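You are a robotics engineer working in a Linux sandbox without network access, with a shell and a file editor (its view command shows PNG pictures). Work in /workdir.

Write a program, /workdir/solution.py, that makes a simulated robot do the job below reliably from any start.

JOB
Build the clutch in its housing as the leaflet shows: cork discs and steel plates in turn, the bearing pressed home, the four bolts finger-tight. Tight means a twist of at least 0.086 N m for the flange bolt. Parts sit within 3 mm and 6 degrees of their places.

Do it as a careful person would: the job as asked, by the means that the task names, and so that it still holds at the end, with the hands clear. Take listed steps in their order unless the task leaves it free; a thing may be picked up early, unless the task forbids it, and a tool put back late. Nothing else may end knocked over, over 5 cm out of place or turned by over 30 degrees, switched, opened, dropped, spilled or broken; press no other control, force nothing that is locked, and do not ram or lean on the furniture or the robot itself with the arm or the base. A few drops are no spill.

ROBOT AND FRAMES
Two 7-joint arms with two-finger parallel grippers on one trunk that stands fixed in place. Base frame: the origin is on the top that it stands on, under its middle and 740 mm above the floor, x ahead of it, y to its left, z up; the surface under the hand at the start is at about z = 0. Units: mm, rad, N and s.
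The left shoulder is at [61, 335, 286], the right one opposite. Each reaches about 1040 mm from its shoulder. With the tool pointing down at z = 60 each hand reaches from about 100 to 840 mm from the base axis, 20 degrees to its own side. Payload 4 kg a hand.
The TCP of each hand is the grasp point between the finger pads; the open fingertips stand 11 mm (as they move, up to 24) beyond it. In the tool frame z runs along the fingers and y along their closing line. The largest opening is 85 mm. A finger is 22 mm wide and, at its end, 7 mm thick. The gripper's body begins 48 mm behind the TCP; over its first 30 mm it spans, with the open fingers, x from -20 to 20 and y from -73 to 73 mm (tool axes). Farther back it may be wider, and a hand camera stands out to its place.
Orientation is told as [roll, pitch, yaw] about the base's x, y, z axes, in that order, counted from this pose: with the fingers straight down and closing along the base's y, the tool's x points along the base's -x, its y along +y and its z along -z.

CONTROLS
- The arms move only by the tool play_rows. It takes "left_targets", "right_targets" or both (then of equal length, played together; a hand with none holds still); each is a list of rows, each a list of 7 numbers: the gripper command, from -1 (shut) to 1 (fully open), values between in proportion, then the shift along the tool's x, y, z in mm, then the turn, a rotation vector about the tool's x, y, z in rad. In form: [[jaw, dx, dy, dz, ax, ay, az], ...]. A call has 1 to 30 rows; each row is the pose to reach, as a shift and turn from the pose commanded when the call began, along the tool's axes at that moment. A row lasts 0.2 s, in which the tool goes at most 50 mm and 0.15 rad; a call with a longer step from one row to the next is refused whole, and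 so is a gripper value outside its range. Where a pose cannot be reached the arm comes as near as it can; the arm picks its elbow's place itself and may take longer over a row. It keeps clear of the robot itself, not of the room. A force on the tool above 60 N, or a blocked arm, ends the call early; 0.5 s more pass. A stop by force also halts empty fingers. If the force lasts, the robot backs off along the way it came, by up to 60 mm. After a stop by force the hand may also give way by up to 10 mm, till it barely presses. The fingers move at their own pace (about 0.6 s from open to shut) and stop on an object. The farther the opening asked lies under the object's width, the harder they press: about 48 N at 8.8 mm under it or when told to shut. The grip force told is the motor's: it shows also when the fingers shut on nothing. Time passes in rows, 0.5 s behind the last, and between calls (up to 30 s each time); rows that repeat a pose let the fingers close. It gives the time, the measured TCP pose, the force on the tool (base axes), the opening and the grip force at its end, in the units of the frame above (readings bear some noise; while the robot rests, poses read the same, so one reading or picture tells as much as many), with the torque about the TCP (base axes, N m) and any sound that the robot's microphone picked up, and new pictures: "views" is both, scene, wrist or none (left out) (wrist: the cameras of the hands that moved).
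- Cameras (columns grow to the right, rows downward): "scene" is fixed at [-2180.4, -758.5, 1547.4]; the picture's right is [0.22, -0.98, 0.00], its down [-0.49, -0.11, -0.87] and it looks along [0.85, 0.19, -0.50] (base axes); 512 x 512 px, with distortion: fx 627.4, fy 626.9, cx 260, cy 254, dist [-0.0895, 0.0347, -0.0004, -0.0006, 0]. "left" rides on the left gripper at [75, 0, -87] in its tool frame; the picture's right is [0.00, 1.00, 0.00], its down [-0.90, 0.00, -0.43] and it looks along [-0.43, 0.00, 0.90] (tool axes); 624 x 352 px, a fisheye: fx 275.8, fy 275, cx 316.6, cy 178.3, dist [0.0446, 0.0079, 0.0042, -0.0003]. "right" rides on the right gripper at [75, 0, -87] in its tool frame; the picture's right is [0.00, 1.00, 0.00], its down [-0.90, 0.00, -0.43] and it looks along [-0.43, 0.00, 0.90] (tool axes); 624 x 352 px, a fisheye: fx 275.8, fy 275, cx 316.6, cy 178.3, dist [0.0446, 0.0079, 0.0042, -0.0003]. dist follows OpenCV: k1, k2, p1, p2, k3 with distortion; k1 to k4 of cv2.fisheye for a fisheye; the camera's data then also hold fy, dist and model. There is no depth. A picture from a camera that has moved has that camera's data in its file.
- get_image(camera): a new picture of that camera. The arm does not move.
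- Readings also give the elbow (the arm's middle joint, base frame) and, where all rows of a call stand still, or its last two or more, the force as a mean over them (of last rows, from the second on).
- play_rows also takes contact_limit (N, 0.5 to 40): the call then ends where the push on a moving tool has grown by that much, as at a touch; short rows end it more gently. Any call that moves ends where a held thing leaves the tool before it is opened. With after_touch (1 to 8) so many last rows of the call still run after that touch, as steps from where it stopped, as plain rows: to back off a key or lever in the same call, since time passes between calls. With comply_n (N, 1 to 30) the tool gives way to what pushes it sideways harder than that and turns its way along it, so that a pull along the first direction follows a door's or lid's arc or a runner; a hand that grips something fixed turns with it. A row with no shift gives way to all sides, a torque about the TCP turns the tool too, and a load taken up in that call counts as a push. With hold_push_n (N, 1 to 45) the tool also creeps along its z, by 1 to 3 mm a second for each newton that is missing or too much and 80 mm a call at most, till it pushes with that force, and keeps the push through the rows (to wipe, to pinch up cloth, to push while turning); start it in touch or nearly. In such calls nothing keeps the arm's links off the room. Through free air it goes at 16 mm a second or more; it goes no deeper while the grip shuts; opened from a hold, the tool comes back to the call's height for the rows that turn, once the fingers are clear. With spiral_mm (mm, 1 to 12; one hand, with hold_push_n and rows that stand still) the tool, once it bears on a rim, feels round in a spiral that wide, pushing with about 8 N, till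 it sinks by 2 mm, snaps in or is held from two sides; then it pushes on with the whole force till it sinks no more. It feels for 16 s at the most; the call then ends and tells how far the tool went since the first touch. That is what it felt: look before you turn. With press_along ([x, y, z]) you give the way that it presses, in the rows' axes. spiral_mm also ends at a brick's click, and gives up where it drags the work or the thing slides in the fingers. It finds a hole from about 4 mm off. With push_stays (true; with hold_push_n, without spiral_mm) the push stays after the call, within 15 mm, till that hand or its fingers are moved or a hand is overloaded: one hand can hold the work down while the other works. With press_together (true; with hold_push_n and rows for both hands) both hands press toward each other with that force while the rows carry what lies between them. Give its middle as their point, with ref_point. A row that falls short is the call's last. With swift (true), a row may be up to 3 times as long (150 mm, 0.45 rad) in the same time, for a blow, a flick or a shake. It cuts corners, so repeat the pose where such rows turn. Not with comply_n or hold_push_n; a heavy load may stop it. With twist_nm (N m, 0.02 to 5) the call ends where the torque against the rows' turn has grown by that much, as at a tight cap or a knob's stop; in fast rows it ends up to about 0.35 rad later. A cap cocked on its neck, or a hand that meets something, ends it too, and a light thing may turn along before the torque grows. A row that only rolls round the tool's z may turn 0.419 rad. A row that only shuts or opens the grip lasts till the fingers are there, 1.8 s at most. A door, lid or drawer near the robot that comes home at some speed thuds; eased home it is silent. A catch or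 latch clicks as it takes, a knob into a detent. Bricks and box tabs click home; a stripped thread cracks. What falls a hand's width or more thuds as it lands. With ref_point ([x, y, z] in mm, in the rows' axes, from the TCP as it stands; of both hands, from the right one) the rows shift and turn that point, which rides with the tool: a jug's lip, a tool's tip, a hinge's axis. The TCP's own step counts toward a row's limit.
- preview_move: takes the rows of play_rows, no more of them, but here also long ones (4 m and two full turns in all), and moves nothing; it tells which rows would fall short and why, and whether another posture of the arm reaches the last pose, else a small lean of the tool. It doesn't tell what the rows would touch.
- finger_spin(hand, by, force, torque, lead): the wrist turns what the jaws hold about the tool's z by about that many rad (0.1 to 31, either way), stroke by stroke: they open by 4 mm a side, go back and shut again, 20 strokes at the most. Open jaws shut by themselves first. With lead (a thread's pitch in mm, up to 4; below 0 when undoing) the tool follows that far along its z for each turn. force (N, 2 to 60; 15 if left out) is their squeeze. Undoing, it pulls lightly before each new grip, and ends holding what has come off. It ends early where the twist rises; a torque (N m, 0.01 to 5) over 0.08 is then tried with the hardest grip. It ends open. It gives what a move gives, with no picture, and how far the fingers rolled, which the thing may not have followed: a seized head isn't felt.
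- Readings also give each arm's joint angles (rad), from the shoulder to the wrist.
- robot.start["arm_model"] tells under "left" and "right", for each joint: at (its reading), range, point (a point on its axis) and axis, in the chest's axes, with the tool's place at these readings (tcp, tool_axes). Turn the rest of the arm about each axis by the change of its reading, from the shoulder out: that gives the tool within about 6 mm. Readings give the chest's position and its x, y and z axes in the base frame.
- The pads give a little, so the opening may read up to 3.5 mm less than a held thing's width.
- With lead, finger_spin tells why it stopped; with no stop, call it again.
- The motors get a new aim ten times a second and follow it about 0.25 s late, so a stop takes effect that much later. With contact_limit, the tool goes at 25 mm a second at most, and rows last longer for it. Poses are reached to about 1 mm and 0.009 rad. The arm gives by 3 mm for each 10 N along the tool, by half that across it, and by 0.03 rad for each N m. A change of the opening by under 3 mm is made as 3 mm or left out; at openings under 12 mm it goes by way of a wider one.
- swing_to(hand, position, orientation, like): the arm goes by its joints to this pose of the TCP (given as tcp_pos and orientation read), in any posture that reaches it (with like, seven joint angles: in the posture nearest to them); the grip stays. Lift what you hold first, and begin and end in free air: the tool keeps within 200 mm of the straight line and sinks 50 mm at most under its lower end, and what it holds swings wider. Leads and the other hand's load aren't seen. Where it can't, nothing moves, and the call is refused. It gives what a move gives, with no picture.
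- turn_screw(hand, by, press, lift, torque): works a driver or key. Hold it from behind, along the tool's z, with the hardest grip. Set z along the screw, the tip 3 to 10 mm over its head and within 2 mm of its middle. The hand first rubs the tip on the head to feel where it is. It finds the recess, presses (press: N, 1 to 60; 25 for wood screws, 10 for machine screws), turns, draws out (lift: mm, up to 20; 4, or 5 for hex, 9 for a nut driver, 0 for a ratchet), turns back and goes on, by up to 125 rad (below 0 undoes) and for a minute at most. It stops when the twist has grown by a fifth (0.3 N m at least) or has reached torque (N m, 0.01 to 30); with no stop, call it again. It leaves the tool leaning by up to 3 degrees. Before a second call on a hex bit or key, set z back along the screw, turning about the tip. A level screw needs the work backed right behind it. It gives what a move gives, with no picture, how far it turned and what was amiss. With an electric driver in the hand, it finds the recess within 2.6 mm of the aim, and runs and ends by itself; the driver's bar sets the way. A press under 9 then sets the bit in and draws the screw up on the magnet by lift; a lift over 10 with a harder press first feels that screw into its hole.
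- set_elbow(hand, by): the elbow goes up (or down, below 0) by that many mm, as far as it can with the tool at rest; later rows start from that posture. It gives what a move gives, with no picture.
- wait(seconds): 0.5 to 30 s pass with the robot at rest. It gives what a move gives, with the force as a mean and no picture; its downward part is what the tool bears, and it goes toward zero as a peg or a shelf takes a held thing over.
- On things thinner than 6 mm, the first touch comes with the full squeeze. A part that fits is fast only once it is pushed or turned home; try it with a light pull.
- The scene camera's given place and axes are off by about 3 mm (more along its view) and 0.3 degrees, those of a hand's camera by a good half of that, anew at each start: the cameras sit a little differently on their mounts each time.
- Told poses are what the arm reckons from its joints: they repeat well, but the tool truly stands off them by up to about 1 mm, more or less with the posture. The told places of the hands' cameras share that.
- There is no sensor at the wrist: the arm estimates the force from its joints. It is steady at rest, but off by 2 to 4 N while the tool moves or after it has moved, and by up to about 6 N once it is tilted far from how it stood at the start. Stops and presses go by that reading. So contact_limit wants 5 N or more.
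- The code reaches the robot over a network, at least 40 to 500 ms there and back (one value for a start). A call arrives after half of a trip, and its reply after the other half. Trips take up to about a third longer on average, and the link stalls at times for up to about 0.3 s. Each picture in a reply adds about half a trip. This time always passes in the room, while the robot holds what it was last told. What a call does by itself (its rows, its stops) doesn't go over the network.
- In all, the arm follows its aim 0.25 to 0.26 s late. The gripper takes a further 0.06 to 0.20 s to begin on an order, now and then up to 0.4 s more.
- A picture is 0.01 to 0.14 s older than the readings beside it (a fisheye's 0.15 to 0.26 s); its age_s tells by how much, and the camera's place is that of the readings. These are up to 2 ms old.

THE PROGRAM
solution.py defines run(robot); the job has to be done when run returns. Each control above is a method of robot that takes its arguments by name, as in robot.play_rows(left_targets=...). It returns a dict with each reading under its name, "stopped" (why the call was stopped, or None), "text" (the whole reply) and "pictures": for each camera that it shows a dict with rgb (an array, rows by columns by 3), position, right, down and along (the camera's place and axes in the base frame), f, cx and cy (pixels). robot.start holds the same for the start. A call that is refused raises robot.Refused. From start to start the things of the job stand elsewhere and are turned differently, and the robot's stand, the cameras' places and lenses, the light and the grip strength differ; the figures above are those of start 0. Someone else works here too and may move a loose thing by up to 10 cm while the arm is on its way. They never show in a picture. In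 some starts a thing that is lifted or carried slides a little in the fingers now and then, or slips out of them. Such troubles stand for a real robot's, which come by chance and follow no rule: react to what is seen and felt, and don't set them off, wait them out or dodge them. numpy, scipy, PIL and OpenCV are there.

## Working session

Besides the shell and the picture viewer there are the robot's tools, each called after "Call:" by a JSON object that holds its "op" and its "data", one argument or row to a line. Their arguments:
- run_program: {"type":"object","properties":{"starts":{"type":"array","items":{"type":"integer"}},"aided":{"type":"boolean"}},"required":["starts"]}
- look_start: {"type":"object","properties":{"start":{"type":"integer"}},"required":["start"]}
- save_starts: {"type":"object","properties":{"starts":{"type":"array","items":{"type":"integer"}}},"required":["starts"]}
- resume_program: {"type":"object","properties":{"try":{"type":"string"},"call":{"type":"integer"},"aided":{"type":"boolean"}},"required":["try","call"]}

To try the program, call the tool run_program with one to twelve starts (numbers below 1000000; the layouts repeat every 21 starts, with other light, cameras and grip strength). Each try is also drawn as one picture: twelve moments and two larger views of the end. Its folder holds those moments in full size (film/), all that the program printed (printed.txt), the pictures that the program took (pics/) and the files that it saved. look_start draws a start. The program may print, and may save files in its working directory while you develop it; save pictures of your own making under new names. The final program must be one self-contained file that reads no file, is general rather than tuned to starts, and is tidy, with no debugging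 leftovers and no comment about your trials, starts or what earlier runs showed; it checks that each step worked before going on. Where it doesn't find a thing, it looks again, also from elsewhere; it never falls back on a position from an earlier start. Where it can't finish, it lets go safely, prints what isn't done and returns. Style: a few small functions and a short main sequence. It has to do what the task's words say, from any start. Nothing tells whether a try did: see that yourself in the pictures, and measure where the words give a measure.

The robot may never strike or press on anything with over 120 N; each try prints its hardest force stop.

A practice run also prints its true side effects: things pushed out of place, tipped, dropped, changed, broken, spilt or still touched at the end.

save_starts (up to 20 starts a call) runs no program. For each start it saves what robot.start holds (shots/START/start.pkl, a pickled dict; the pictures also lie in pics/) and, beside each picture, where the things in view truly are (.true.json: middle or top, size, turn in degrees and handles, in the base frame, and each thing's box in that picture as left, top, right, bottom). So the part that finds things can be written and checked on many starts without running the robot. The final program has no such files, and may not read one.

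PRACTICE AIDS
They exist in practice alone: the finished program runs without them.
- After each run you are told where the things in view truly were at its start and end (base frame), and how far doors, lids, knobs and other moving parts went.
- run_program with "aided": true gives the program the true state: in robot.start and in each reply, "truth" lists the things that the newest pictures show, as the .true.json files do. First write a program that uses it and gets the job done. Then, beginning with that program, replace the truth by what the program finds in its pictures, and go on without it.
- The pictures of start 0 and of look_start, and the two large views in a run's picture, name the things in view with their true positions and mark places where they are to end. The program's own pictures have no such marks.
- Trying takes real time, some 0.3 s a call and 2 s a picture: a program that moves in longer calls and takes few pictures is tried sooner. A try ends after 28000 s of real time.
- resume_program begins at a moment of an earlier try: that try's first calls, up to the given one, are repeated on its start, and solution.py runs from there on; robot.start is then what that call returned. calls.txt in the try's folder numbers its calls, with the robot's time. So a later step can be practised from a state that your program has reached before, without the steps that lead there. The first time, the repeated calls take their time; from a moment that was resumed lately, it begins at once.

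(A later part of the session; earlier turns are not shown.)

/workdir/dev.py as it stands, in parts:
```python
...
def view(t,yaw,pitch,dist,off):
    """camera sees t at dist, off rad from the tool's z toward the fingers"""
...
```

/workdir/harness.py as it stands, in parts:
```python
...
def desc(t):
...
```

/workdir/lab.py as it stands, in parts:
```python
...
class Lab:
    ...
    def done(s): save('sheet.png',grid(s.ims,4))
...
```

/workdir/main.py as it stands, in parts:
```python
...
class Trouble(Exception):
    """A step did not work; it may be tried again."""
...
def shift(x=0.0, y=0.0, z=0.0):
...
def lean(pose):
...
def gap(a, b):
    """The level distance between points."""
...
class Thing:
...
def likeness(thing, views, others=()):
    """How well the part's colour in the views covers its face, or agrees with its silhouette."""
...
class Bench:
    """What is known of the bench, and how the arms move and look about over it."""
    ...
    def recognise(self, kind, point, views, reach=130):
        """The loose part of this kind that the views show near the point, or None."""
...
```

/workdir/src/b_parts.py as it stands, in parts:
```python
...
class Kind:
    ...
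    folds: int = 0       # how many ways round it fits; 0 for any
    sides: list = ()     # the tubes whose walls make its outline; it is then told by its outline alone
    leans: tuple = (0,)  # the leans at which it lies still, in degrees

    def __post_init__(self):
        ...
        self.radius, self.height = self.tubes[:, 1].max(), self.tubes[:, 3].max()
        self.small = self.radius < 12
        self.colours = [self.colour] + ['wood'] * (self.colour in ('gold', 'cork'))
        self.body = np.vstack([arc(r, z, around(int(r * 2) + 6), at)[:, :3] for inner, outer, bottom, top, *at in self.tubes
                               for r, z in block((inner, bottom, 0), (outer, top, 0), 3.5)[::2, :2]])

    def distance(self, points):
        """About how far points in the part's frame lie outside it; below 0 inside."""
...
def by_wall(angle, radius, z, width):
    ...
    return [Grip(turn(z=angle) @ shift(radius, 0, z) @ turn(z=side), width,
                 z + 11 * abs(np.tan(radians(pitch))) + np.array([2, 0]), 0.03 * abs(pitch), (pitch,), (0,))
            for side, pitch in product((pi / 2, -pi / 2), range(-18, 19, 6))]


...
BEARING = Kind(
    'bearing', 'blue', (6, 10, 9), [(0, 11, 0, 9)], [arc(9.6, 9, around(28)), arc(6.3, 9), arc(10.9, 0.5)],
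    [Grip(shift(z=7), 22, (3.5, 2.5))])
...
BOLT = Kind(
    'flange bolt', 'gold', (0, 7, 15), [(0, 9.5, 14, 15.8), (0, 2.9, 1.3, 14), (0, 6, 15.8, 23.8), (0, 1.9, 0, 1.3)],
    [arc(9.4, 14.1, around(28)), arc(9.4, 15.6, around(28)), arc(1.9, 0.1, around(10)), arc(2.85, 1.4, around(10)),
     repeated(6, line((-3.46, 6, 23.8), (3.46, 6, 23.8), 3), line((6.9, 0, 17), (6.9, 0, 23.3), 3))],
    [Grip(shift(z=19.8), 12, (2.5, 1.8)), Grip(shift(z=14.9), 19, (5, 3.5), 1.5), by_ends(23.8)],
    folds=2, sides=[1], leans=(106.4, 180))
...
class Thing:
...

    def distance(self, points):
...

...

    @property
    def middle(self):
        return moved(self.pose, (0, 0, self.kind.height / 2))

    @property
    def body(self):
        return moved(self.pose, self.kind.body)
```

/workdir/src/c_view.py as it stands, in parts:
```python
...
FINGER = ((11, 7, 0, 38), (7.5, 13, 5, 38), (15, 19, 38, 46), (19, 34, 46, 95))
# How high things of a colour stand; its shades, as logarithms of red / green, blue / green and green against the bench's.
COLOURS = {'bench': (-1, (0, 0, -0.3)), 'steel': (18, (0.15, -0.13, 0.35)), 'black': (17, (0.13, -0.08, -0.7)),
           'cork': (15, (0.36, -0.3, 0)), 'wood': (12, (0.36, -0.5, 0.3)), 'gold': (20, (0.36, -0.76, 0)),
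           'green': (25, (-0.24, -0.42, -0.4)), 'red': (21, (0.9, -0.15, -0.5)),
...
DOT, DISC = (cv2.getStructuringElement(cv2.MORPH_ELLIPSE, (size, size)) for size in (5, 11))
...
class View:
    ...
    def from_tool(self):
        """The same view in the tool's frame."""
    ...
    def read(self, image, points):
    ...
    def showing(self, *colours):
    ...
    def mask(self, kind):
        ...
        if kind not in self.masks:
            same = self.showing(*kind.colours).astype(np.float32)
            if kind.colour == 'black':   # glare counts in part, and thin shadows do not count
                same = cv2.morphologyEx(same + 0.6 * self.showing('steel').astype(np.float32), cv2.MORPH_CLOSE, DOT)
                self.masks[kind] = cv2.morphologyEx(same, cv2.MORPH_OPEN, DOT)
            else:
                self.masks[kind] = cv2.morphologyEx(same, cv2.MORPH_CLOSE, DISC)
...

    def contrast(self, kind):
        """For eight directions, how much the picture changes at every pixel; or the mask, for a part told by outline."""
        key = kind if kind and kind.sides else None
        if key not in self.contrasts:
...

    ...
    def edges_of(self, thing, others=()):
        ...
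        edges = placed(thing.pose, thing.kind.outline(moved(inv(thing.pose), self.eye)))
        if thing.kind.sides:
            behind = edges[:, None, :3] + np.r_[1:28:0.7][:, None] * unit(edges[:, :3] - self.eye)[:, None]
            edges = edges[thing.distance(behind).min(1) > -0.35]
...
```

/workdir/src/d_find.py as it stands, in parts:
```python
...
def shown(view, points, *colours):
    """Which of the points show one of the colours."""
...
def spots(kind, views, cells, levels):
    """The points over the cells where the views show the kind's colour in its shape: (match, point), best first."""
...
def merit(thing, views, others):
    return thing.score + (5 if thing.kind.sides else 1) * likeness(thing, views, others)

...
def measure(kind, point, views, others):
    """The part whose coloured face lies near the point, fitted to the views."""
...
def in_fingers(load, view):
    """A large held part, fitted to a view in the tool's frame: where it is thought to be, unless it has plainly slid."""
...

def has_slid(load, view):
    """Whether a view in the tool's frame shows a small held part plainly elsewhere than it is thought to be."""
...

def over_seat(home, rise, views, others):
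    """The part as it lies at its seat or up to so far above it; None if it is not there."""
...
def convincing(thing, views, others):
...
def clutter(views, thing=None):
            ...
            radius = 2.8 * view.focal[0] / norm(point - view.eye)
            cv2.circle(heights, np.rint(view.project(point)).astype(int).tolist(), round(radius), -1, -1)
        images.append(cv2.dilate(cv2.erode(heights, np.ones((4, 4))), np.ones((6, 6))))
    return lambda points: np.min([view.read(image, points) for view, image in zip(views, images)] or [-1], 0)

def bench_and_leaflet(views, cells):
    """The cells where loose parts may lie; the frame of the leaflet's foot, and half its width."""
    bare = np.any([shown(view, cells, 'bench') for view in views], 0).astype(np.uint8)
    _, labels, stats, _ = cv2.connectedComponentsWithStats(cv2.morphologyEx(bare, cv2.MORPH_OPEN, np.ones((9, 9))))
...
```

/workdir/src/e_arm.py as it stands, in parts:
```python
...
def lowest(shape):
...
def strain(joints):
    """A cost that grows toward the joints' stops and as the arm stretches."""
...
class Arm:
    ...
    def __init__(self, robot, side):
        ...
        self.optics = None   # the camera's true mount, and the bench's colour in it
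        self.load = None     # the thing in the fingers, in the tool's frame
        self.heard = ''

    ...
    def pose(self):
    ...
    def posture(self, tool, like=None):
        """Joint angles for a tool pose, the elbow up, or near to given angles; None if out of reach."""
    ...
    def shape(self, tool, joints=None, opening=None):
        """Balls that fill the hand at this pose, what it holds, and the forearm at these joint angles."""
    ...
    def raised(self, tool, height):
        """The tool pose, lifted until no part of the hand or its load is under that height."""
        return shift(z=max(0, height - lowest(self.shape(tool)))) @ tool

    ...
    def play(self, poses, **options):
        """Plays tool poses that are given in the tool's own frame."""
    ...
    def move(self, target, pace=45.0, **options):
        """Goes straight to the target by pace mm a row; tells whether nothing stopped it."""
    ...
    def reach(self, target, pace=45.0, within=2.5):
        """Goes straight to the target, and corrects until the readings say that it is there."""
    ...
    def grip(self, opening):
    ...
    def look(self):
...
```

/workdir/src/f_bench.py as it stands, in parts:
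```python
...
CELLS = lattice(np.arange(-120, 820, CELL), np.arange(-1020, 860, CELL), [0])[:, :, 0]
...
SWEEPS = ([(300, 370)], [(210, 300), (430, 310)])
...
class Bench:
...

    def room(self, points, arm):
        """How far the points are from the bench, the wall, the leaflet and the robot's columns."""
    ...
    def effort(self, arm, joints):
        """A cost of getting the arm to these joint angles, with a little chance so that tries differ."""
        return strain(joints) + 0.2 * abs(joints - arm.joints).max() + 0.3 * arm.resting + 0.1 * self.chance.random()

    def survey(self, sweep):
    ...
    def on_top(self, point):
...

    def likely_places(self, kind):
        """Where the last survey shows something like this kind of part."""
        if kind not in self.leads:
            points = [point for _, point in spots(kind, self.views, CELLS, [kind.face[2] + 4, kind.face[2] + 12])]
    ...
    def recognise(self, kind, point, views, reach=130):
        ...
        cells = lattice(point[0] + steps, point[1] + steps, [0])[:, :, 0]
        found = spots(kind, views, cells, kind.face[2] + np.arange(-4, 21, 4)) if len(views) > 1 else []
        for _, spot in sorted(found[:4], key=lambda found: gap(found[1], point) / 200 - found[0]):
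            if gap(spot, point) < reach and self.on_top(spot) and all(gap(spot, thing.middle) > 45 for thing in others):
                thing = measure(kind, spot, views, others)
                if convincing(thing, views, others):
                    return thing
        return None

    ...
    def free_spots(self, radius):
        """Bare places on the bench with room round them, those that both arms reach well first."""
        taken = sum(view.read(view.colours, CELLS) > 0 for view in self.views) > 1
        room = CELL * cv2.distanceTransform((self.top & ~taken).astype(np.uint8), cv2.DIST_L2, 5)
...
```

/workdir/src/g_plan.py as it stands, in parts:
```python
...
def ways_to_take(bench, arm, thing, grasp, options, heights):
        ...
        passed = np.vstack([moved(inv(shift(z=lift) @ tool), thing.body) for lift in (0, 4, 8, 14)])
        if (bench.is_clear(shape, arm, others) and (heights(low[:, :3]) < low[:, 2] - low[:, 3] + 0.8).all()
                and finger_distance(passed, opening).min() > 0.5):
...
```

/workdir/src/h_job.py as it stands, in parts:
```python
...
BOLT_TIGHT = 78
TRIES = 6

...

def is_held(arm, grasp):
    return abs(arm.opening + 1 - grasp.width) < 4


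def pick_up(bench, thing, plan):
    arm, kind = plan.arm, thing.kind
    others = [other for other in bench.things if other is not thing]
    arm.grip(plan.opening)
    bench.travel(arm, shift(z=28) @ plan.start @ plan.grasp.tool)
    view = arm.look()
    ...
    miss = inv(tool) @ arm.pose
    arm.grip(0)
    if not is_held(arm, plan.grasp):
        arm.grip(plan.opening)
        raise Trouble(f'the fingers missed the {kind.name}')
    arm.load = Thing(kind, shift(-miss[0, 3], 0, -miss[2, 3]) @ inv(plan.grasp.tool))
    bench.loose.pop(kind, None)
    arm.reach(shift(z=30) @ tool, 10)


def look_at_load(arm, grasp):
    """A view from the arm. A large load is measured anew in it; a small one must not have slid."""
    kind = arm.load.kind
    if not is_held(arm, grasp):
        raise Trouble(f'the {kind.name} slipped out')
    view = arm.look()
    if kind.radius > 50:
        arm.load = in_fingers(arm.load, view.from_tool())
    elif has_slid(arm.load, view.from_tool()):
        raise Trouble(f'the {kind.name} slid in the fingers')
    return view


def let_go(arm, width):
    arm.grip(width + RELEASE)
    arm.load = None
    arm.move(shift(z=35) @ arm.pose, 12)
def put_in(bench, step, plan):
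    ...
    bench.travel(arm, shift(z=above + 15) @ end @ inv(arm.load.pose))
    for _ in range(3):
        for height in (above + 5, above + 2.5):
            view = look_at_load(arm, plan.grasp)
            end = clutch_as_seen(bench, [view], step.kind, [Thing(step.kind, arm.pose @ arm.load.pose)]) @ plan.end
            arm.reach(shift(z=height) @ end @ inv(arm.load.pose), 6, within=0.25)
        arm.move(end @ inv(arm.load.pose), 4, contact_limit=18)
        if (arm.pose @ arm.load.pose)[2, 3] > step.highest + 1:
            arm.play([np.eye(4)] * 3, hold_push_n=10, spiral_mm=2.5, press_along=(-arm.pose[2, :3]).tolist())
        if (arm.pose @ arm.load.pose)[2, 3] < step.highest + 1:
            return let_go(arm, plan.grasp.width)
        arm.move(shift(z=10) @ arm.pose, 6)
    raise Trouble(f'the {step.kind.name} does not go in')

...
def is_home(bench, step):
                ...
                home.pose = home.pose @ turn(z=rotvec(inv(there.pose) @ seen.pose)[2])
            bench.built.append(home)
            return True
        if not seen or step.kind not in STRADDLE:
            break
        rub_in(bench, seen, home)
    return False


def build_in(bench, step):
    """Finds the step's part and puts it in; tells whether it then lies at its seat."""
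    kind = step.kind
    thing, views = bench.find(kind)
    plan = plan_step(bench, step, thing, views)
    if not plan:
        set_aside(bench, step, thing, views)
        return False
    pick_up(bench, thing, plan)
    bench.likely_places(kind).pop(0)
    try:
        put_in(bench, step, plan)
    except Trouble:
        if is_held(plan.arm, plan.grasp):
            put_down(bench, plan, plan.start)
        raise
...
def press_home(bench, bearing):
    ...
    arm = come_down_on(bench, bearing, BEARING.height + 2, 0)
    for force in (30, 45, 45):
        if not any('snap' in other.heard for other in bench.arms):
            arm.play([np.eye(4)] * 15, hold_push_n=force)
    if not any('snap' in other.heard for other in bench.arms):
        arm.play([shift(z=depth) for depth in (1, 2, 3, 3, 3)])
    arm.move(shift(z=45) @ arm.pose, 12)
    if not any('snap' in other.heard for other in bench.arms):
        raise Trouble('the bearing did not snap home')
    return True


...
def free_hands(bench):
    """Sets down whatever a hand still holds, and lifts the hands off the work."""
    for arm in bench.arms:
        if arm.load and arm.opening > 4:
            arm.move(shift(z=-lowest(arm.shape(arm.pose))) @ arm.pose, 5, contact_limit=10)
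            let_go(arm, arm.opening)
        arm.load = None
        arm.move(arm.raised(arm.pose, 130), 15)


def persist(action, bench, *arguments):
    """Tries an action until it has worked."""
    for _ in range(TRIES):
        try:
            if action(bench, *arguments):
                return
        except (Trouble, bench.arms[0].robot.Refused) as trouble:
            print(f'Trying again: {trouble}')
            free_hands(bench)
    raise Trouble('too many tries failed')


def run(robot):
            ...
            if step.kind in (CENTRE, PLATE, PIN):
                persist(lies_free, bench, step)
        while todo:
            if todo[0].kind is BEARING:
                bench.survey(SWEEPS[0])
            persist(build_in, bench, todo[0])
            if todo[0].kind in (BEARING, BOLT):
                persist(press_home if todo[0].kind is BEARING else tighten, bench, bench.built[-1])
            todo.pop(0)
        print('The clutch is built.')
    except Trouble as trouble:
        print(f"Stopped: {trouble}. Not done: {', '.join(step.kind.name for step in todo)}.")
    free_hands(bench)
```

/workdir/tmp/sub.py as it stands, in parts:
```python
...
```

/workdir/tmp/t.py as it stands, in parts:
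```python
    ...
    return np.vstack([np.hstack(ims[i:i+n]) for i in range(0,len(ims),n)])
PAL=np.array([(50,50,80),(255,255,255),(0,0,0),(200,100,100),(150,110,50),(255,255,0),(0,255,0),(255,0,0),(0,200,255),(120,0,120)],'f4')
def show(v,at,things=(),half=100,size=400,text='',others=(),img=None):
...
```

View /workdir/tmp/a.png

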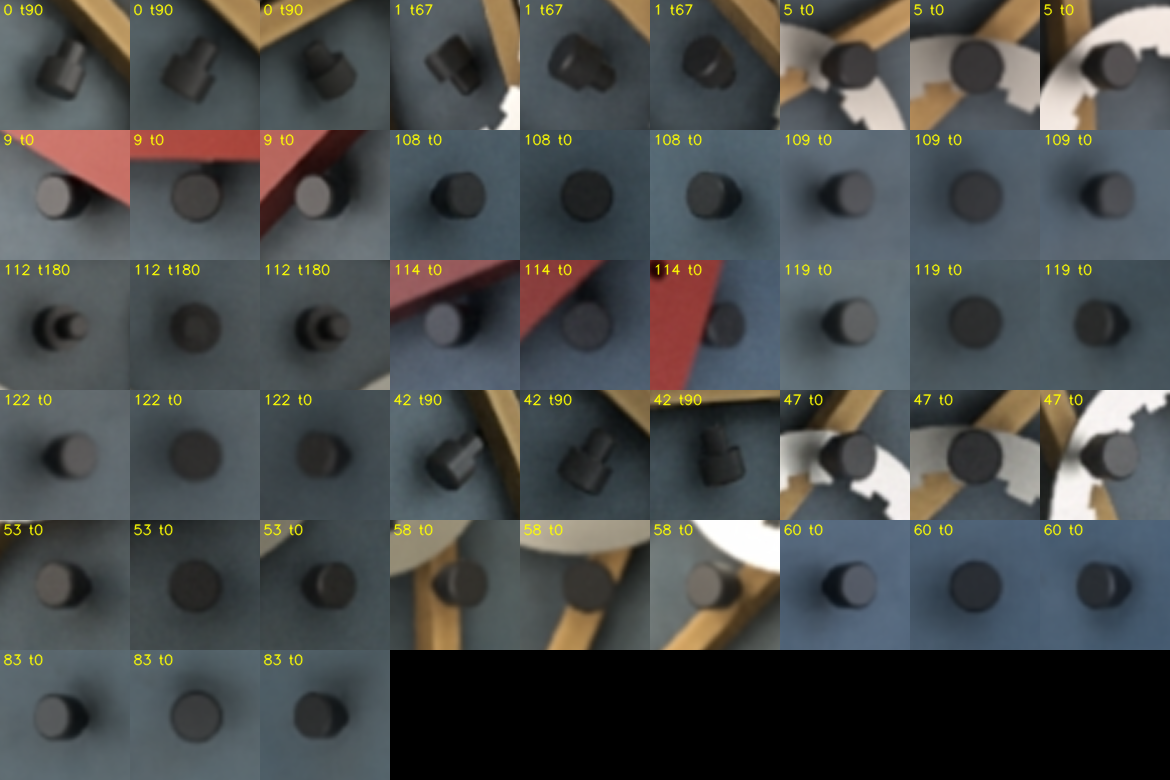

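```bash
cd /workdir/tmp; cat > pe.py <<'E'
from sets import *
from multiprocessing import Pool
S=pickle.load(open('pinset.pkl','rb'))
pos=[s for s in S if s[4]];neg=[s for s in S if not s[4]][::5]
def one(s):
    R,p,ns,H,T=s
    b=Bench(NoRobot());b.housing=Thing(HOUSING,H);b.on_top=lambda p:True
    vs=[V(R,n) for n in ns];t0=time.process_time();t=b.recognise(PIN,p,vs,40)
    return t and (t.pose,t.score,likeness(t,vs,b.things)),time.process_time()-t0
if __name__=='__main__':
    sets=pos+(neg if 'n' in sys.argv else [])
    res=Pool(2).map(one,sets,1);E=[];N=[]
    for s,(m,dt) in zip(sets,res):
        T=s[4]
        if m is None:
            if T: print('MISS',s[0],s[2],T['centre'],T['tilt'])
            continue
        t=Thing(PIN,m[0],m[1])
        if not T: print('FALSE',s[0],s[2],desc(t),round(m[2],2));continue
        e=t.middle-T['centre'];d=abs(np.degrees(lean(t.pose))-T['tilt'])
        if abs(e).max()>1.9 or d>5: print('OFF',s[0],s[2],desc(t),round(m[2],2),T['centre'],T['tilt'])
        else: E.append([*abs(e),m[1],m[2],dt])
    E=np.array(E);print(len(E),'of',len(pos),E.mean(0),'min',E.min(0)[3:5],np.sort(E[:,3])[:6],np.sort(E[:,4])[:6])
E
time python3 pe.py n
```

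```text
OFF 017_start5 [25, 26] lifter pin [ 274.2 -101.4   30.4] lean 180.0 yaw 131.0 s0.99 0.88 [274.0, -101.0, 23.0] 0
OFF 017_start16 [27, 28] lifter pin [ 443.7 -325.7   28.4] lean 180.0 yaw -107.8 s0.83 0.8 [443.0, -325.0, 21.0] 0
MISS 019_start9 [30, 31, 32] [312.0, -753.0, 9.0] 0
OFF 022_start108 [31, 32, 33] lifter pin [ 484.3 -507.9   13.2] lean 180.0 yaw 35.5 s0.79 0.66 [484.0, -508.0, 9.0] 0
MISS 022_start108 [102, 103, 104] [484.0, -508.0, 9.0] 0
OFF 022_start108 [138, 139, 140] lifter pin [ 483.7 -508.3   13.7] lean 180.0 yaw -66.2 s0.73 0.66 [484.0, -509.0, 9.0] 0
MISS 022_start114 [30, 31, 32] [312.0, -753.0, 9.0] 0
MISS 022_start114 [142, 143, 144] [117.0, -33.0, 9.0] 0
MISS 022_start58 [167, 168, 169] [117.0, -34.0, 9.0] 0
MISS 022_start60 [27, 28, 29] [496.0, -546.0, 9.0] 0
MISS 022_start60 [51, 52, 53] [496.0, -546.0, 9.0] 0
MISS 022_start60 [87, 88, 89] [496.0, -546.0, 9.0] 0
MISS 022_start60 [127, 128, 129] [496.0, -546.0, 9.0] 0
MISS 022_start60 [157, 158, 159] [496.0, -546.0, 9.0] 0
FALSE 022_start60 [66, 67, 68] lifter pin [ 192.3 -199.7    8.5] lean 0.0 yaw -65.8 s0.80 0.56
53 of 67 [0.42 0.38 0.54 0.8  0.71 2.9 ] min [0.58 0.61] [0.58 0.61 0.66 0.66 0.66 0.67] [0.61 0.63 0.64 0.64 0.64 0.65]
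real	3m37.751s
user	6m59.525s
sys	0m5.010s
```

```bash
cd /workdir; cp -r src old/src_ctx5; cd tmp; cat > a.py <<'E'
from sub import sub
sub('c_view.py',"""COLOURS = {'bench': (-1, (0, 0, -0.3)), 'steel': (18, (0.15, -0.13, 0.35)), 'black': (17, (0.13, -0.08, -0.7)),
""","""COLOURS = {'bench': (-1, (0, 0, -0.3)), 'shadow': (-1, (0, 0, -1.1)),
           'steel': (18, (0.15, -0.13, 0.35)), 'black': (17, (0.13, -0.08, -0.7)),
""")
sub('c_view.py',"""            same = self.showing(*kind.colours).astype(np.float32)
            if kind.colour == 'black':   # glare counts in part, and thin shadows do not count
                same = cv2.morphologyEx(same + 0.6 * self.showing('steel').astype(np.float32), cv2.MORPH_CLOSE, DOT)
                self.masks[kind] = cv2.morphologyEx(same, cv2.MORPH_OPEN, DOT)
""","""            same = self.showing(*kind.colours).astype(np.float32)
            if kind.colour == 'black':   # glare and shadow count in part, and thin shadows do not count
                same += 0.9 * self.showing('steel', 'shadow')
                self.masks[kind] = cv2.morphologyEx(cv2.morphologyEx(same, cv2.MORPH_CLOSE, DOT), cv2.MORPH_OPEN, DOT)
""")
sub('c_view.py',"key = kind if kind and kind.sides else None","key = kind if kind and kind.by_outline else None")
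sub('c_view.py',"""        if thing.kind.sides:
            behind""","""        if thing.kind.by_outline:
            behind""")
sub('b_parts.py',"""    sides: list = ()     # the tubes whose walls make its outline; it is then told by its outline alone
""","""    sides: list = ()     # the tubes whose walls make its outline
""")
sub('b_parts.py',"""        self.small = self.radius < 12
""","""        self.small = self.radius < 12
        self.by_outline = bool(self.sides) and self.colour != 'black'   # told by the outline of its colour alone
""")
sub('d_find.py',"(5 if thing.kind.sides else 1) * likeness","(5 if thing.kind.by_outline else 1) * likeness")
sub('d_find.py',"shown(view, cells, 'bench')","shown(view, cells, 'bench', 'shadow')")
sub('f_bench.py',"view.read(view.colours, CELLS) > 0 for","view.read(view.colours, CELLS) > 1 for")
E
python3 a.py; cd ..; sh build.sh; cd tmp; sed -i "s/^PAL=np.array(\[(50,50,80),/PAL=np.array([(50,50,80),(20,20,50),/" t.py; time python3 pe.py n
```

```text
FALSE 022_start60 [66, 67, 68] lifter pin [ 168.6 -170.1   22.6] lean 0.0 yaw -116.3 s0.73 0.75
67 of 67 [0.4  0.4  0.53 0.75 0.8  2.4 ] min [0.53 0.63] [0.53 0.58 0.62 0.63 0.64 0.64] [0.63 0.72 0.72 0.72 0.72 0.72]
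real	2m58.039s
user	5m44.632s
sys	0m4.790s
```

```bash
cd /workdir/tmp; cat > a.py <<'E'
from sets import *
R='022_start60';ims=[]
t=Thing(PIN,shift(168.6,-170.1,14.1))
for n in (66,67,68):
    v=V(R,n);ims+= [show(v,t.middle,[t],half=45,size=200),show(v,t.middle,half=45,size=200,img=PAL[v.colours])]
save('a.png',grid(ims,6))
E
python3 a.py
```

```text
(no output)
```

View /workdir/tmp/a.png

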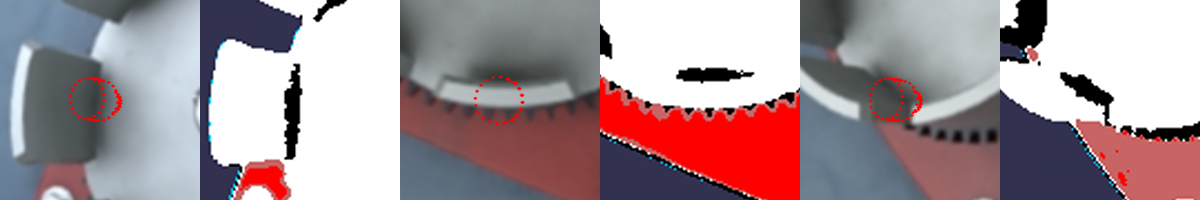

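```bash
cd /workdir/tmp; python3 loads.py '02[02]_*'; cd ..; ./lg '02[02]_*' 0 9999 'left the tool' 6
```

```text
_start21 
_start22 
_start26 
_start28 
_start30 
_start35 
_start39 
_start41 
start108 pla:0.1/0 cen:-0.3/0 pla:-0.6/1 bea:0.0/0 pin:0.0/0SLID pin:0.0/0SLID pin:0.0/0SLID
start109 pla:0.5/1 cen:-1.1/1 pla:-1.1/0 bea:0.0/0 pin:0.0/0
start112 pla:-0.0/0 cen:-0.1/0 LOST LOST pla:-0.4/1 ? bea:0.0/0 ? pin:-0.0/0
start114 pla:0.3/0 cen:-0.2/0 LOST pla:-4.0/0 ? bea:0.0/0 ? pin:0.0/0
start119 pla:0.2/0 cen:0.3/1 pla:-0.5/0 ? bea:0.0/0 pin:-0.0/0
start122 LOST pla:-0.4/1 cen:1.0/1 pla:-0.0/0 bea:0.0/0 pin:0.0/0SLID pin:0.0/0SLID pin:0.0/0SLID pin:0.0/0SLID
_start42 was:0.0/0 cen:-1.0/2 dis:0.2/0 ste:0.5/0 dis:0.2/0 ste:-0.5/0 dis:-0.1/0
_start47 pla:-0.2/0 ? was:0.0/0 cen:-0.7/0 dis:-0.6/0 ste:-0.3/0 dis:-0.7/0 ste:-0.9/1 dis:-0.2/0
_start53 pla:0.5/1 was:0.0/0 cen:-0.3/0 dis:-0.3/0 ste:-0.3/1 LOST dis:-0.9/1 LOST
_start58 pla:-3.7/0 ? was:0.0/0 LOST cen:0.1/0 dis:0.4/1 ste:-0.5/0 dis:-0.2/0 ste:-0.7/0 dis:-0.4/0 ste:-0.7/0 dis:0.2/0 pla:-0.5/0 bea:0.0/0 pin:0.0/0
_start60 pla:-0.3/0
_start83 pla:0.1/0 was:0.0/0 cen:0.2/0 dis:-0.5/1
## 022_start112
[345] ! right stopped in row 4 (right hand): the held thing left the tool [] p [355. 261.5 166.3] F [0.2 -0.1 0.9] w 0.0
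[658] ! right stopped in row 4 (right hand): the held thing left the tool ['heard: thud'] p [354.7 259.4 166.1] F [0.6 0.8 1.8] w 0.0
## 022_start114
[518] ! right stopped in row 4 (right hand): the held thing left the tool [] p [354.1 289.6 164.7] F [0.3 -0.6 0.4] w 0.0
## 022_start122
[161] ! right stopped in row 4 (right hand): the held thing left the tool [] p [247.9 -123.9 167.8] F [-1.5 -0.5 -1.6] w 0.0
[161] TROUBLE in put_down the right arm was stopped: stopped in row 4 (right hand): the held thing left the tool
[161] PRINT Trying again: the right arm was stopped: stopped in row 4 (right hand): the held thing left the tool
## 022_start53
[632] ! left stopped in row 1 (left hand): the held thing left the tool [] p [293. -145.8 143.7] F [0.4 0.1 -0.1] w 0.0
[632] TROUBLE in put_in the left arm was stopped: stopped in row 1 (left hand): the held thing left the tool
[632] PRINT Trying again: the left arm was stopped: stopped in row 1 (left hand): the held thing left the tool
[906] ! left stopped in row 3 (left hand): the held thing left the tool [] p [298.3 -277.1 56.1] F [0.4 -0.1 -4.5] w 0.0
[906] TROUBLE in pick_up the left arm was stopped: stopped in row 3 (left hand): the held thing left the tool
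[906] PRINT Trying again: the left arm was stopped: stopped in row 3 (left hand): the held thing left the tool
...
## 022_start58
[343] ! left stopped in row 5 (left hand): the held thing left the tool [] p [429. -109.2 83.3] F [-1. -2.3 -0.1] w 37.1
[343] TROUBLE in pick_up the left arm was stopped: stopped in row 5 (left hand): the held thing left the tool
[343] PRINT Trying again: the left arm was stopped: stopped in row 5 (left hand): the held thing left the tool
```

```bash
cd /workdir; for r in 108 109 112 114 119 122 58; do echo "## $r"; awk '/=== build bearing/{f=1} /=== build lifter/{f=0} f' runs/022_start$r/log.txt | grep -E 'let go|seat v|first touch|snap|TROUBLE|plan' | sed -E 's/ +/ /g' | cut -c1-200 | head -9; done
```

```text
## 108
[632] plan right w22 o34 tip4.0 tilt0>tilt0 end[276. 0.3 74.1] c1.1 1.1s
[665] let go at bearing [275.2 -0.2 77.8] lean 0.4 yaw 1.0 s0.00 F [-0.2 -1.4 1.7]
[675] seat v 100 bearing [275. 0.5 75.4] lean 0.0 yaw 0.8 s0.87 TRUE [275.0, 0.0, 76.0] yaw 112.0 tilt 0 0.5s
[692] ! right None ['heard: snap'] p [276.3 0.8 103.4] F [-2.2 -5.4 30.2] w 0.0
## 109
[465] plan right w22 o34 tip4.0 tilt0>tilt0 end[275.7 100.2 73.9] c0.9 1.2s
[503] let go at bearing [274.6 101. 80. ] lean 0.2 yaw 1.1 s0.00 F [0.6 1.1 0.9]
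[515] seat v 68 bearing [276.2 101.4 74.2] lean 0.2 yaw 0.5 s0.71 TRUE [276.0, 101.0, 76.0] yaw -123.0 tilt 0 0.6s
[537] ! right None ['heard: snap'] p [277. 101.5 102.9] F [-2.7 -7. 30.9] w 0.0
## 112
[1027] plan None 0.7s
[1027] plan right w22 o34 tip-0.0 tilt30>tilt30 end[116. 36. -0.5] c2.3 0.5s
[1027] plan None 1.2s
[1027] plan right w22 o34 tip3.0 tilt0>tilt0 end[520. -38. -0.5] c0.9 0.3s
[1027] plan left w22 o34 tip4.0 tilt0>tilt0 end[ 275.9 -299.8 74.3] c2.1 0.7s
[1061] let go at bearing [520.5 -37.8 4.5] lean 0.2 yaw -60.1 s0.00 F [-0.1 -0.1 2.4]
[1080] plan left w22 o34 tip4.0 tilt0>tilt0 end[ 275.9 -299.8 74.3] c2.2 0.8s
[1128] let go at bearing [ 276.3 -299.9 77.9] lean 0.3 yaw -178.5 s0.00 F [-0.1 -0.1 0.9]
[1144] seat v 149 bearing [ 276.6 -299.1 76.4] lean 11.4 yaw 1.1 s0.77 TRUE [276.0, -300.0, 76.0] yaw 143.0 tilt 0 0.3s
## 114
[866] plan None 1.1s
[866] plan right w22 o34 tip0.3 tilt15>tilt15 end[120. -36. 12.] c1.9 0.8s
[866] plan None 2.4s
[866] plan right w22 o34 tip3.0 tilt0>tilt0 end[626. 36. -0.5] c0.8 0.5s
[866] plan left w22 o34 tip4.0 tilt0>tilt0 end[ 276. -299.6 74.1] c2.1 1.1s
[908] let go at bearing [626.1 36.5 4.8] lean 0.2 yaw -29.9 s0.00 F [0.3 0.6 2.3]
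[930] plan left w22 o34 tip4.0 tilt0>tilt0 end[ 276. -299.6 74.1] c2.1 1.2s
[979] let go at bearing [ 276.6 -300.1 80.4] lean 0.2 yaw 179.4 s0.00 F [-0.3 0.7 6.2]
[990] seat v 136 bearing [ 276. -300. 75.5] lean 0.1 yaw -0.7 s0.92 TRUE [276.0, -300.0, 76.0] yaw -3.0 tilt 0 0.5s
## 119
[460] plan None 1.5s
[460] plan right w22 o34 tip0.3 tilt15u>tilt15u end[120. -28. -0.5] c1.8 0.8s
[460] plan None 2.4s
[460] plan right w22 o34 tip3.0 tilt0>tilt0 end[596. -28. -0.5] c0.7 0.5s
[460] plan left w22 o34 tip4.0 tilt0>tilt0 end[ 276.3 -300. 74.3] c2.1 1.3s
[500] let go at bearing [596.4 -28. 5. ] lean 0.0 yaw -60.1 s0.00 F [-0.3 -1. 2.9]
[522] plan left w22 o34 tip4.0 tilt0>tilt0 end[ 276.3 -300. 74.3] c2.1 1.2s
[573] let go at bearing [ 276. -299.5 78. ] lean 0.1 yaw -179.1 s0.00 F [0.5 0.5 1.5]
[584] seat v 69 bearing [ 276.6 -299.9 74.6] lean 0.2 yaw 0.9 s0.95 TRUE [276.0, -300.0, 76.0] yaw 4.0 tilt 0 0.6s
## 122
[466] plan right w22 o34 tip4.0 tilt0>tilt0 end[275.6 -0.1 74.3] c0.7 1.0s
[499] let go at bearing [275.7 0.3 78.4] lean 0.5 yaw -89.8 s0.00 F [-1.5 -1.7 -1.9]
[510] seat v 72 bearing [275.3 0.4 74.2] lean 0.3 yaw 0.1 s0.73 TRUE [276.0, 0.0, 76.0] yaw -159.0 tilt 0 0.5s
[534] ! right None ['heard: snap'] p [276.2 1. 103.6] F [-7.2 -8.6 43.5] w 0.0
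## 58
[1098] plan right w22 o34 tip4.0 tilt0>tilt0 end[275.6 -99.6 74.5] c1.1 0.5s
[1105] TROUBLE in pick_up the bearing is no longer there
[1131] plan right w22 o34 tip4.0 tilt0>tilt0 end[275.6 -99.6 74.5] c1.1 0.5s
[1167] ! right stopped in row 3 (right hand): it sank and bears again, or is held from two sides; the commanded pose is now the measured one ['the right tool went since the first touch: [0.0, 0.4, -1.
[1167] let go at bearing [275.8 -98.4 80.1] lean 0.4 yaw -90.2 s0.00 F [ 1.1 -2.5 1. ]
[1177] seat v 162 bearing [275.8 -99.5 77.5] lean 11.9 yaw 90.0 s0.75 TRUE [276.0, -100.0, 80.0] yaw 61.0 tilt 16 0.3s
[1207] TROUBLE in press_home the bearing did not snap home
[1207] PRINT Trying again: the bearing did not snap home
[1231] TROUBLE in press_home the bearing did not snap home
```

```bash
cd /workdir/tmp; cat > a.py <<'E'
from sub import sub
# --- ring depths, clutter margin
sub('b_parts.py',"np.array([2, 0]), 0.03","np.array([3.5, 2, 0]), 0.03")
sub('c_view.py',"{'bench': (-1, (0, 0, -0.3)), 'shadow': (-1, (0, 0, -1.1)),","{'bench': (BARE, (0, 0, -0.3)), 'shadow': (BARE, (0, 0, -1.1)),")
sub('c_view.py',"# How high things of a colour","BARE = -2\n# How high things of a colour")
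sub('d_find.py',"round(radius), -1, -1)","round(radius), BARE, -1)")
sub('d_find.py',"zip(views, images)] or [-1], 0)","zip(views, images)] or [BARE], 0)")
sub('g_plan.py',"low[:, 3] + 0.8).all()","low[:, 3] - 0.3).all()")
s=open('/workdir/src/d_find.py').read();i=s.index('def has_slid');j=s.index('def over_seat');open('/workdir/src/d_find.py','w').write(s[:i]+s[j:])
# --- things
sub('b_parts.py',"""    @property
    def middle(self):""","""    def apart_from(self, other):
        return other.distance(self.body).min() > -3 and (self.kind is not other.kind or norm(self.middle - other.middle) > 4)

    @property
    def middle(self):""")
# --- arm
sub('e_arm.py',"""        self.load = None     # the thing in the fingers, in the tool's frame
""","""        self.load = None     # the thing that the fingers took, in the tool's frame
        self.span = 0        # its width between them
        self.mishaps = []    # joint angles at which a try failed
""")
sub('e_arm.py',"""    @property
    def resting(self):""","""    @property
    def holds(self):
        return abs(self.opening + 1 - self.span) < 4 and 'left the tool' not in (self.reply.get('stopped') or '')

    @property
    def carried(self):
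        return Thing(self.load.kind, self.pose @ self.load.pose)

    @property
    def resting(self):""")
sub('e_arm.py',"height - lowest(self.shape(tool))))","height - lowest(self.shape(tool, None, 10))))")
# --- bench
sub('f_bench.py',"""        return strain(joints) + 0.2 * abs(joints - arm.joints).max() + 0.3 * arm.resting + 0.1 * self.chance.random()
""","""        failed = sum(abs(joints - other).max() < 0.2 for other in arm.mishaps)
        way = 0.2 * abs(joints - arm.joints).max() + 0.3 * arm.resting
        return strain(joints) + way + 0.5 * failed + 0.1 * self.chance.random()
""")
sub('f_bench.py',"""    def likely_places(self, kind):
        \"\"\"Where the last survey shows something like this kind of part.\"\"\"
""","""    def on_clutch(self, point):
        return gap(point, self.housing.middle) < 115 and point[2] > 33

    def expect(self, thing):
        \"\"\"Makes the thing's place the first at which its kind is looked for.\"\"\"
        near = gap(thing.middle, self.housing.middle) < 115
        self.likely_places(thing.kind).insert(0, np.r_[thing.middle[:2], 70 if near else 14])

    def likely_places(self, kind):
        \"\"\"Where the last survey shows something like this kind of part.\"\"\"
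""")
sub('f_bench.py',"""        found = spots(kind, views, cells, kind.face[2] + np.arange(-4, 21, 4)) if len(views) > 1 else []
        for _, spot in sorted(found[:4], key=lambda found: gap(found[1], point) / 200 - found[0]):
            if gap(spot, point) < reach and self.on_top(spot) and all(gap(spot, thing.middle) > 45 for thing in others):
                thing = measure(kind, spot, views, others)
                if convincing(thing, views, others):
                    return thing
""","""        high = self.on_clutch(point)
        found = spots(kind, views, cells, kind.face[2] + np.arange(-4, 97 if high else 21, 4)) if len(views) > 1 else []
        for _, spot in sorted(found[:8 if high else 4], key=lambda found: gap(found[1], point) / 200 - found[0]):
            free = high or all(gap(spot, thing.middle) > 45 for thing in others)
            if free and gap(spot, point) < reach and self.on_top(spot):
                thing = measure(kind, spot, views, others)
                if convincing(thing, views, others) and all(thing.apart_from(other) for other in others):
                    return thing
""")
# --- job
sub('h_job.py',"""def is_held(arm, grasp):
    return abs(arm.opening + 1 - grasp.width) < 4


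""","")
sub('h_job.py',"""    arm.grip(plan.opening)
    bench.travel(arm, shift(z=28)""","""    arm.mishaps.append(arm.posture(plan.start @ plan.grasp.tool))
    arm.grip(plan.opening)
    bench.travel(arm, shift(z=28)""")
sub('h_job.py',"""    arm.grip(0)
    if not is_held(arm, plan.grasp):
""","""    arm.grip(0)
    arm.span = plan.grasp.width
    if not arm.holds:
""")
sub('h_job.py',"""    bench.loose.pop(kind, None)
""","""    arm.mishaps.pop()
    bench.loose.pop(kind, None)
    bench.likely_places(kind).pop(0)
""")
sub('h_job.py',"""def look_at_load(arm, grasp):
    \"\"\"A view from the arm. A large load is measured anew in it; a small one must not have slid.\"\"\"
    kind = arm.load.kind
    if not is_held(arm, grasp):
        raise Trouble(f'the {kind.name} slipped out')
    view = arm.look()
    if kind.radius > 50:
        arm.load = in_fingers(arm.load, view.from_tool())
    elif has_slid(arm.load, view.from_tool()):
        raise Trouble(f'the {kind.name} slid in the fingers')
    return view


def let_go(arm, width):
    arm.grip(width + RELEASE)
""","""def look_at_load(arm):
    \"\"\"A view from the arm, in which a large load is measured anew.\"\"\"
    if not arm.holds:
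        raise Trouble(f'the {arm.load.kind.name} slipped out')
    view = arm.look()
    if arm.load.kind.radius > 50:
        arm.load = in_fingers(arm.load, view.from_tool())
    return view


def let_go(bench, arm):
    bench.expect(arm.carried)
    arm.grip(arm.span + RELEASE)
""")
sub('h_job.py',"""    for _ in range(3):
        for height in (above + 5, above + 2.5):
            view = look_at_load(arm, plan.grasp)
            end = clutch_as_seen(bench, [view], step.kind, [Thing(step.kind, arm.pose @ arm.load.pose)]) @ plan.end
            arm.reach(shift(z=height) @ end @ inv(arm.load.pose), 6, within=0.25)
        arm.move(end @ inv(arm.load.pose), 4, contact_limit=18)
        if (arm.pose @ arm.load.pose)[2, 3] > step.highest + 1:
            arm.play([np.eye(4)] * 3, hold_push_n=10, spiral_mm=2.5, press_along=(-arm.pose[2, :3]).tolist())
        if (arm.pose @ arm.load.pose)[2, 3] < step.highest + 1:
            return let_go(arm, plan.grasp.width)
""","""    for width in (2.5, 4, 6):
        for height in (above + 7, above + 3):
            end = clutch_as_seen(bench, [look_at_load(arm)], step.kind, [arm.carried]) @ plan.end
            arm.reach(shift(z=height) @ end @ inv(arm.load.pose), 6, within=0.25)
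        arm.move(end @ inv(arm.load.pose), 4, contact_limit=18)
        if arm.holds and arm.carried.pose[2, 3] > step.highest + 1:
            arm.play([np.eye(4)] * 3, hold_push_n=10, spiral_mm=width, press_along=(-arm.pose[2, :3]).tolist())
        if arm.carried.pose[2, 3] < step.highest + 1:
            return let_go(bench, arm)
""")
sub('h_job.py',"""        look_at_load(arm, plan.grasp)
    arm.reach(shift(z=10) @ pose""","""        look_at_load(arm)
    arm.reach(shift(z=10) @ pose""")
sub('h_job.py',"""    let_go(arm, plan.grasp.width)
    bench.likely_places(thing.kind).insert(0, thing.middle)
""","""    let_go(bench, arm)
""")
sub('h_job.py',"""            bench.built.append(home)
            return True""","""            bench.built.append(home)
            bench.leads[step.kind] = [point for point in bench.likely_places(step.kind) if not bench.on_clutch(point)]
            return True""")
sub('h_job.py',"""    kind = step.kind
    thing, views = bench.find(kind)
    plan = plan_step""","""    if any(bench.on_clutch(point) for point in bench.likely_places(step.kind)) and is_home(bench, step):
        return True
    thing, views = bench.find(step.kind)
    plan = plan_step""")
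sub('h_job.py',"""    bench.likely_places(kind).pop(0)
    try:""","""    try:""")
sub('h_job.py',"""        if is_held(plan.arm, plan.grasp):
            put_down""","""        if plan.arm.load and plan.arm.holds:
            plan.arm.mishaps.append(plan.arm.joints)
            put_down""")
sub('h_job.py',"""    for force in (30, 45, 45):
        if not any('snap' in other.heard for other in bench.arms):
            arm.play([np.eye(4)] * 15, hold_push_n=force)
    if not any('snap' in other.heard for other in bench.arms):
        arm.play([shift(z=depth) for depth in (1, 2, 3, 3, 3)])
    arm.move(shift(z=45) @ arm.pose, 12)
    if not any('snap' in other.heard for other in bench.arms):
        raise Trouble('the bearing did not snap home')
    return True
""","""    still, deeper = [np.eye(4)] * 15, [shift(z=depth) for depth in (1, 2, 3, 3, 3)]
    rubbing = [shift(*2 * sin(k * pi / 28) * np.array([cos(k), sin(k)])) for k in range(29)]
    for poses, options in ((still, {'hold_push_n': 30}), (still, {'hold_push_n': 45}), (rubbing, {'hold_push_n': 20}),
                           (still, {'hold_push_n': 45}), (deeper, {})):
        if not bench.heard('snap'):
            arm.play(poses, **options)
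    arm.move(shift(z=45) @ arm.pose, 12)
    return bench.heard('snap')
""")
sub('f_bench.py',"""    def room(self, points, arm):""","""    def heard(self, sound):
        return any(sound in arm.heard for arm in self.arms)

    def room(self, points, arm):""")
sub('h_job.py',"""    \"\"\"Sets down whatever a hand still holds, and lifts the hands off the work.\"\"\"
    for arm in bench.arms:
        if arm.load and arm.opening > 4:
            arm.move(shift(z=-lowest(arm.shape(arm.pose))) @ arm.pose, 5, contact_limit=10)
            let_go(arm, arm.opening)
        arm.load = None
""","""    \"\"\"Sets down what a hand still holds, or notes where it lost it, and lifts the hands off the work.\"\"\"
    for arm in bench.arms:
        if arm.load and arm.holds:
            arm.move(shift(z=-lowest(arm.shape(arm.pose))) @ arm.pose, 5, contact_limit=10)
            let_go(bench, arm)
        elif arm.load:
            bench.expect(arm.carried)
            arm.load = None
""")
sub('h_job.py',"""    \"\"\"Tries an action until it has worked.\"\"\"
    for _ in range(TRIES):
        try:
            if action(bench, *arguments):
                return
""","""    \"\"\"Tries an action until it has worked; tells whether it has.\"\"\"
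    for _ in range(tries):
        try:
            if action(bench, *arguments):
                return True
""")
sub('h_job.py',"def persist(action, bench, *arguments):","def persist(tries, action, bench, *arguments):")
sub('h_job.py',"""    raise Trouble('too many tries failed')
""","""    return False


def carry_out(bench, step):
    \"\"\"Does one step of the leaflet; tells whether it is done.\"\"\"
    if step.kind is BEARING:
        bench.survey(SWEEPS[0])
    finish = {BEARING: press_home, BOLT: tighten}.get(step.kind)
    return persist(TRIES, build_in, bench, step) and (not finish or persist(TRIES, finish, bench, bench.built[-1]))
""")
sub('h_job.py',"""                persist(lies_free, bench, step)
        while todo:
            if todo[0].kind is BEARING:
                bench.survey(SWEEPS[0])
            persist(build_in, bench, todo[0])
            if todo[0].kind in (BEARING, BOLT):
                persist(press_home if todo[0].kind is BEARING else tighten, bench, bench.built[-1])
            todo.pop(0)
        print('The clutch is built.')
    except Trouble as trouble:
        print(f"Stopped: {trouble}. Not done: {', '.join(step.kind.name for step in todo)}.")
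    free_hands(bench)
""","""                persist(TRIES, lies_free, bench, step)
        while todo and carry_out(bench, todo[0]):
            todo.pop(0)
    except (Trouble, robot.Refused) as trouble:
        print(f'Stopped: {trouble}')
    free_hands(bench)
    print(f"Not done: {', '.join(step.kind.name for step in todo)}." if todo else 'The clutch is built.')
""")
sub('h_job.py',"TRIES = 6","TRIES = 8")
E
python3 a.py; cd ..; sh build.sh; cat tmp/smoke_extra.py; python3 - <<'E'
import pickle,sys
sys.path.insert(0,'/workdir/tmp')
from collections import defaultdict
d=defaultdict(list)
for r in pickle.load(open('/workdir/tmp/ev.pkl','rb')):
    if r[3]: d[r[0]].append((round(r[3][1],2),round(r[3][2],2)))
for k,v in d.items(): print(k,sorted(float(x[0]) for x in v)[:4],sorted(float(x[1]) for x in v)[:4])
E
grep -h 'seat v' runs/02[02]*/log.txt | grep -v None | sed -E 's/.*seat v [0-9]+ ([a-z ]+) \[.* s([0-9.]+) TRUE.*/\1 \2/' | sort | awk '{k=$1 $2; if(c[k]++<3) print}' | tr '\n' ';'
```

```text
flange bolt [0.54, 0.58, 0.61, 0.61] [0.74, 0.75, 0.76, 0.77]
lifter pin [0.76, 0.78, 0.83, 0.84] [0.66, 0.72, 0.73, 0.73]
bearing [0.67, 0.68, 0.71, 0.71] [0.89, 0.95, 0.96, 0.97]
steel plate [0.45, 0.52, 0.54, 0.59] [0.71, 0.77, 0.95, 0.96]
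spring plate [0.65, 0.8, 0.81, 0.82] [0.77, 0.78, 0.78, 0.78]
clutch centre [0.7, 0.75, 0.75, 0.76] [0.53, 0.58, 0.58, 0.59]
cork disc [0.54, 0.62, 0.72, 0.75] [0.76, 0.81, 0.81, 0.81]
spring [0.44, 0.46, 0.61, 0.62] [0.78, 0.8, 0.8, 0.8]
thrust washer [0.7, 0.7, 0.72, 0.72] [1.0, 1.0, 1.0, 1.0]
bearing 0.71;bearing 0.73;bearing 0.75;bearing 0.77;bearing 0.87;bearing 0.92;bearing 0.95;clutch centre 0.77;clutch centre 0.77;clutch centre 0.78;cork disc 0.42;cork disc 0.46;cork disc 0.59;lifter pin 0.49;lifter pin 0.55;lifter pin 0.64;spring plate 0.84;spring plate 0.86;spring plate 0.87;steel plate 0.69;steel plate 0.69;steel plate 0.70;thrust washer 0.76;thrust washer 0.78;thrust washer 0.79;
```

```bash
cd /workdir; grep 'seat v' runs/02[02]*/log.txt | grep -E 'cork|pin' | sed -E 's/ +/ /g; s/runs.0//; s/.log.txt//' | cut -c1-150 | awk '/pin/ || /s0.[3-6]/' | head -24
```

```text
22_start109:[649] seat v 77 lifter pin [275.2 100.6 86.2] lean 8.4 yaw 0.4 s0.67 TRUE [276.0, 101.0, 80.0] yaw -74.0 tilt 0 0.5s
22_start112:[1333] seat v 162 lifter pin [ 275.2 -300. 84.3] lean 7.1 yaw 1.4 s0.72 TRUE [276.0, -300.0, 80.0] yaw -128.0 tilt 0 0.3s
22_start114:[1367] seat v 179 lifter pin [ 274.6 -300.3 86. ] lean 7.3 yaw -1.1 s0.49 TRUE [276.0, -300.0, 80.0] yaw -80.0 tilt 0 0.5s
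22_start119:[692] seat v 78 lifter pin [ 274.9 -300.3 85.9] lean 10.5 yaw 0.3 s0.55 TRUE [276.0, -300.0, 80.0] yaw 169.0 tilt 0 0.5s
22_start42:[459] seat v 51 cork disc [ 225.4 -249.6 41.4] lean 0.3 yaw 0.7 s0.65 TRUE [226.0, -250.0, 44.0] yaw 0.0 tilt 0 0.8s
22_start42:[638] seat v 67 cork disc [ 226. -250. 47.9] lean 0.5 yaw 0.2 s0.60 TRUE [226.0, -250.0, 49.0] yaw 45.0 tilt 0 0.9s
22_start42:[824] seat v 83 cork disc [ 225.4 -250.1 52.9] lean 0.3 yaw 0.0 s0.64 TRUE [226.0, -251.0, 54.0] yaw -45.0 tilt 0 0.7s
22_start47:[500] seat v 60 cork disc [275.9 99.5 42.5] lean 0.3 yaw 0.7 s0.63 TRUE [277.0, 100.0, 44.0] yaw -90.0 tilt 0 0.8s
22_start47:[701] seat v 84 cork disc [275.9 99.9 47.1] lean 0.4 yaw 0.1 s0.69 TRUE [276.0, 100.0, 49.0] yaw -90.0 tilt 0 0.8s
22_start53:[737] seat v 91 cork disc [274.9 -99.7 67.6] lean 8.0 yaw -0.5 s0.42 TRUE [274.0, -100.0, 69.0] yaw -75.0 tilt 0 0.9s
22_start53:[772] seat v 94 cork disc [ 276.3 -100.7 47.5] lean 0.3 yaw -0.2 s0.46 TRUE [277.0, -100.0, 49.0] yaw -90.0 tilt 0 0.8s
22_start58:[657] seat v 84 cork disc [275.4 -99.9 47.2] lean 0.2 yaw 89.8 s0.60 TRUE [276.0, -100.0, 49.0] yaw 45.0 tilt 0 0.8s
22_start58:[780] seat v 100 cork disc [274.8 -99.9 53.6] lean 1.8 yaw 89.7 s0.59 TRUE [276.0, -100.0, 54.0] yaw 0.0 tilt 0 0.9s
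22_start58:[981] seat v 127 cork disc [275.9 -99.8 58.1] lean 0.3 yaw 90.0 s0.67 TRUE [276.0, -100.0, 59.0] yaw -45.0 tilt 0 0.9s
22_start58:[1556] seat v 197 lifter pin [275.4 -99.6 86.6] lean 7.9 yaw 89.9 s0.64 TRUE [276.0, -100.0, 81.0] yaw 79.0 tilt 0 0.3s
22_start83:[489] seat v 62 cork disc [ 276. -200.2 41.4] lean 0.7 yaw -1.0 s0.61 TRUE [276.0, -200.0, 44.0] yaw -91.0 tilt 0 0.9s
```

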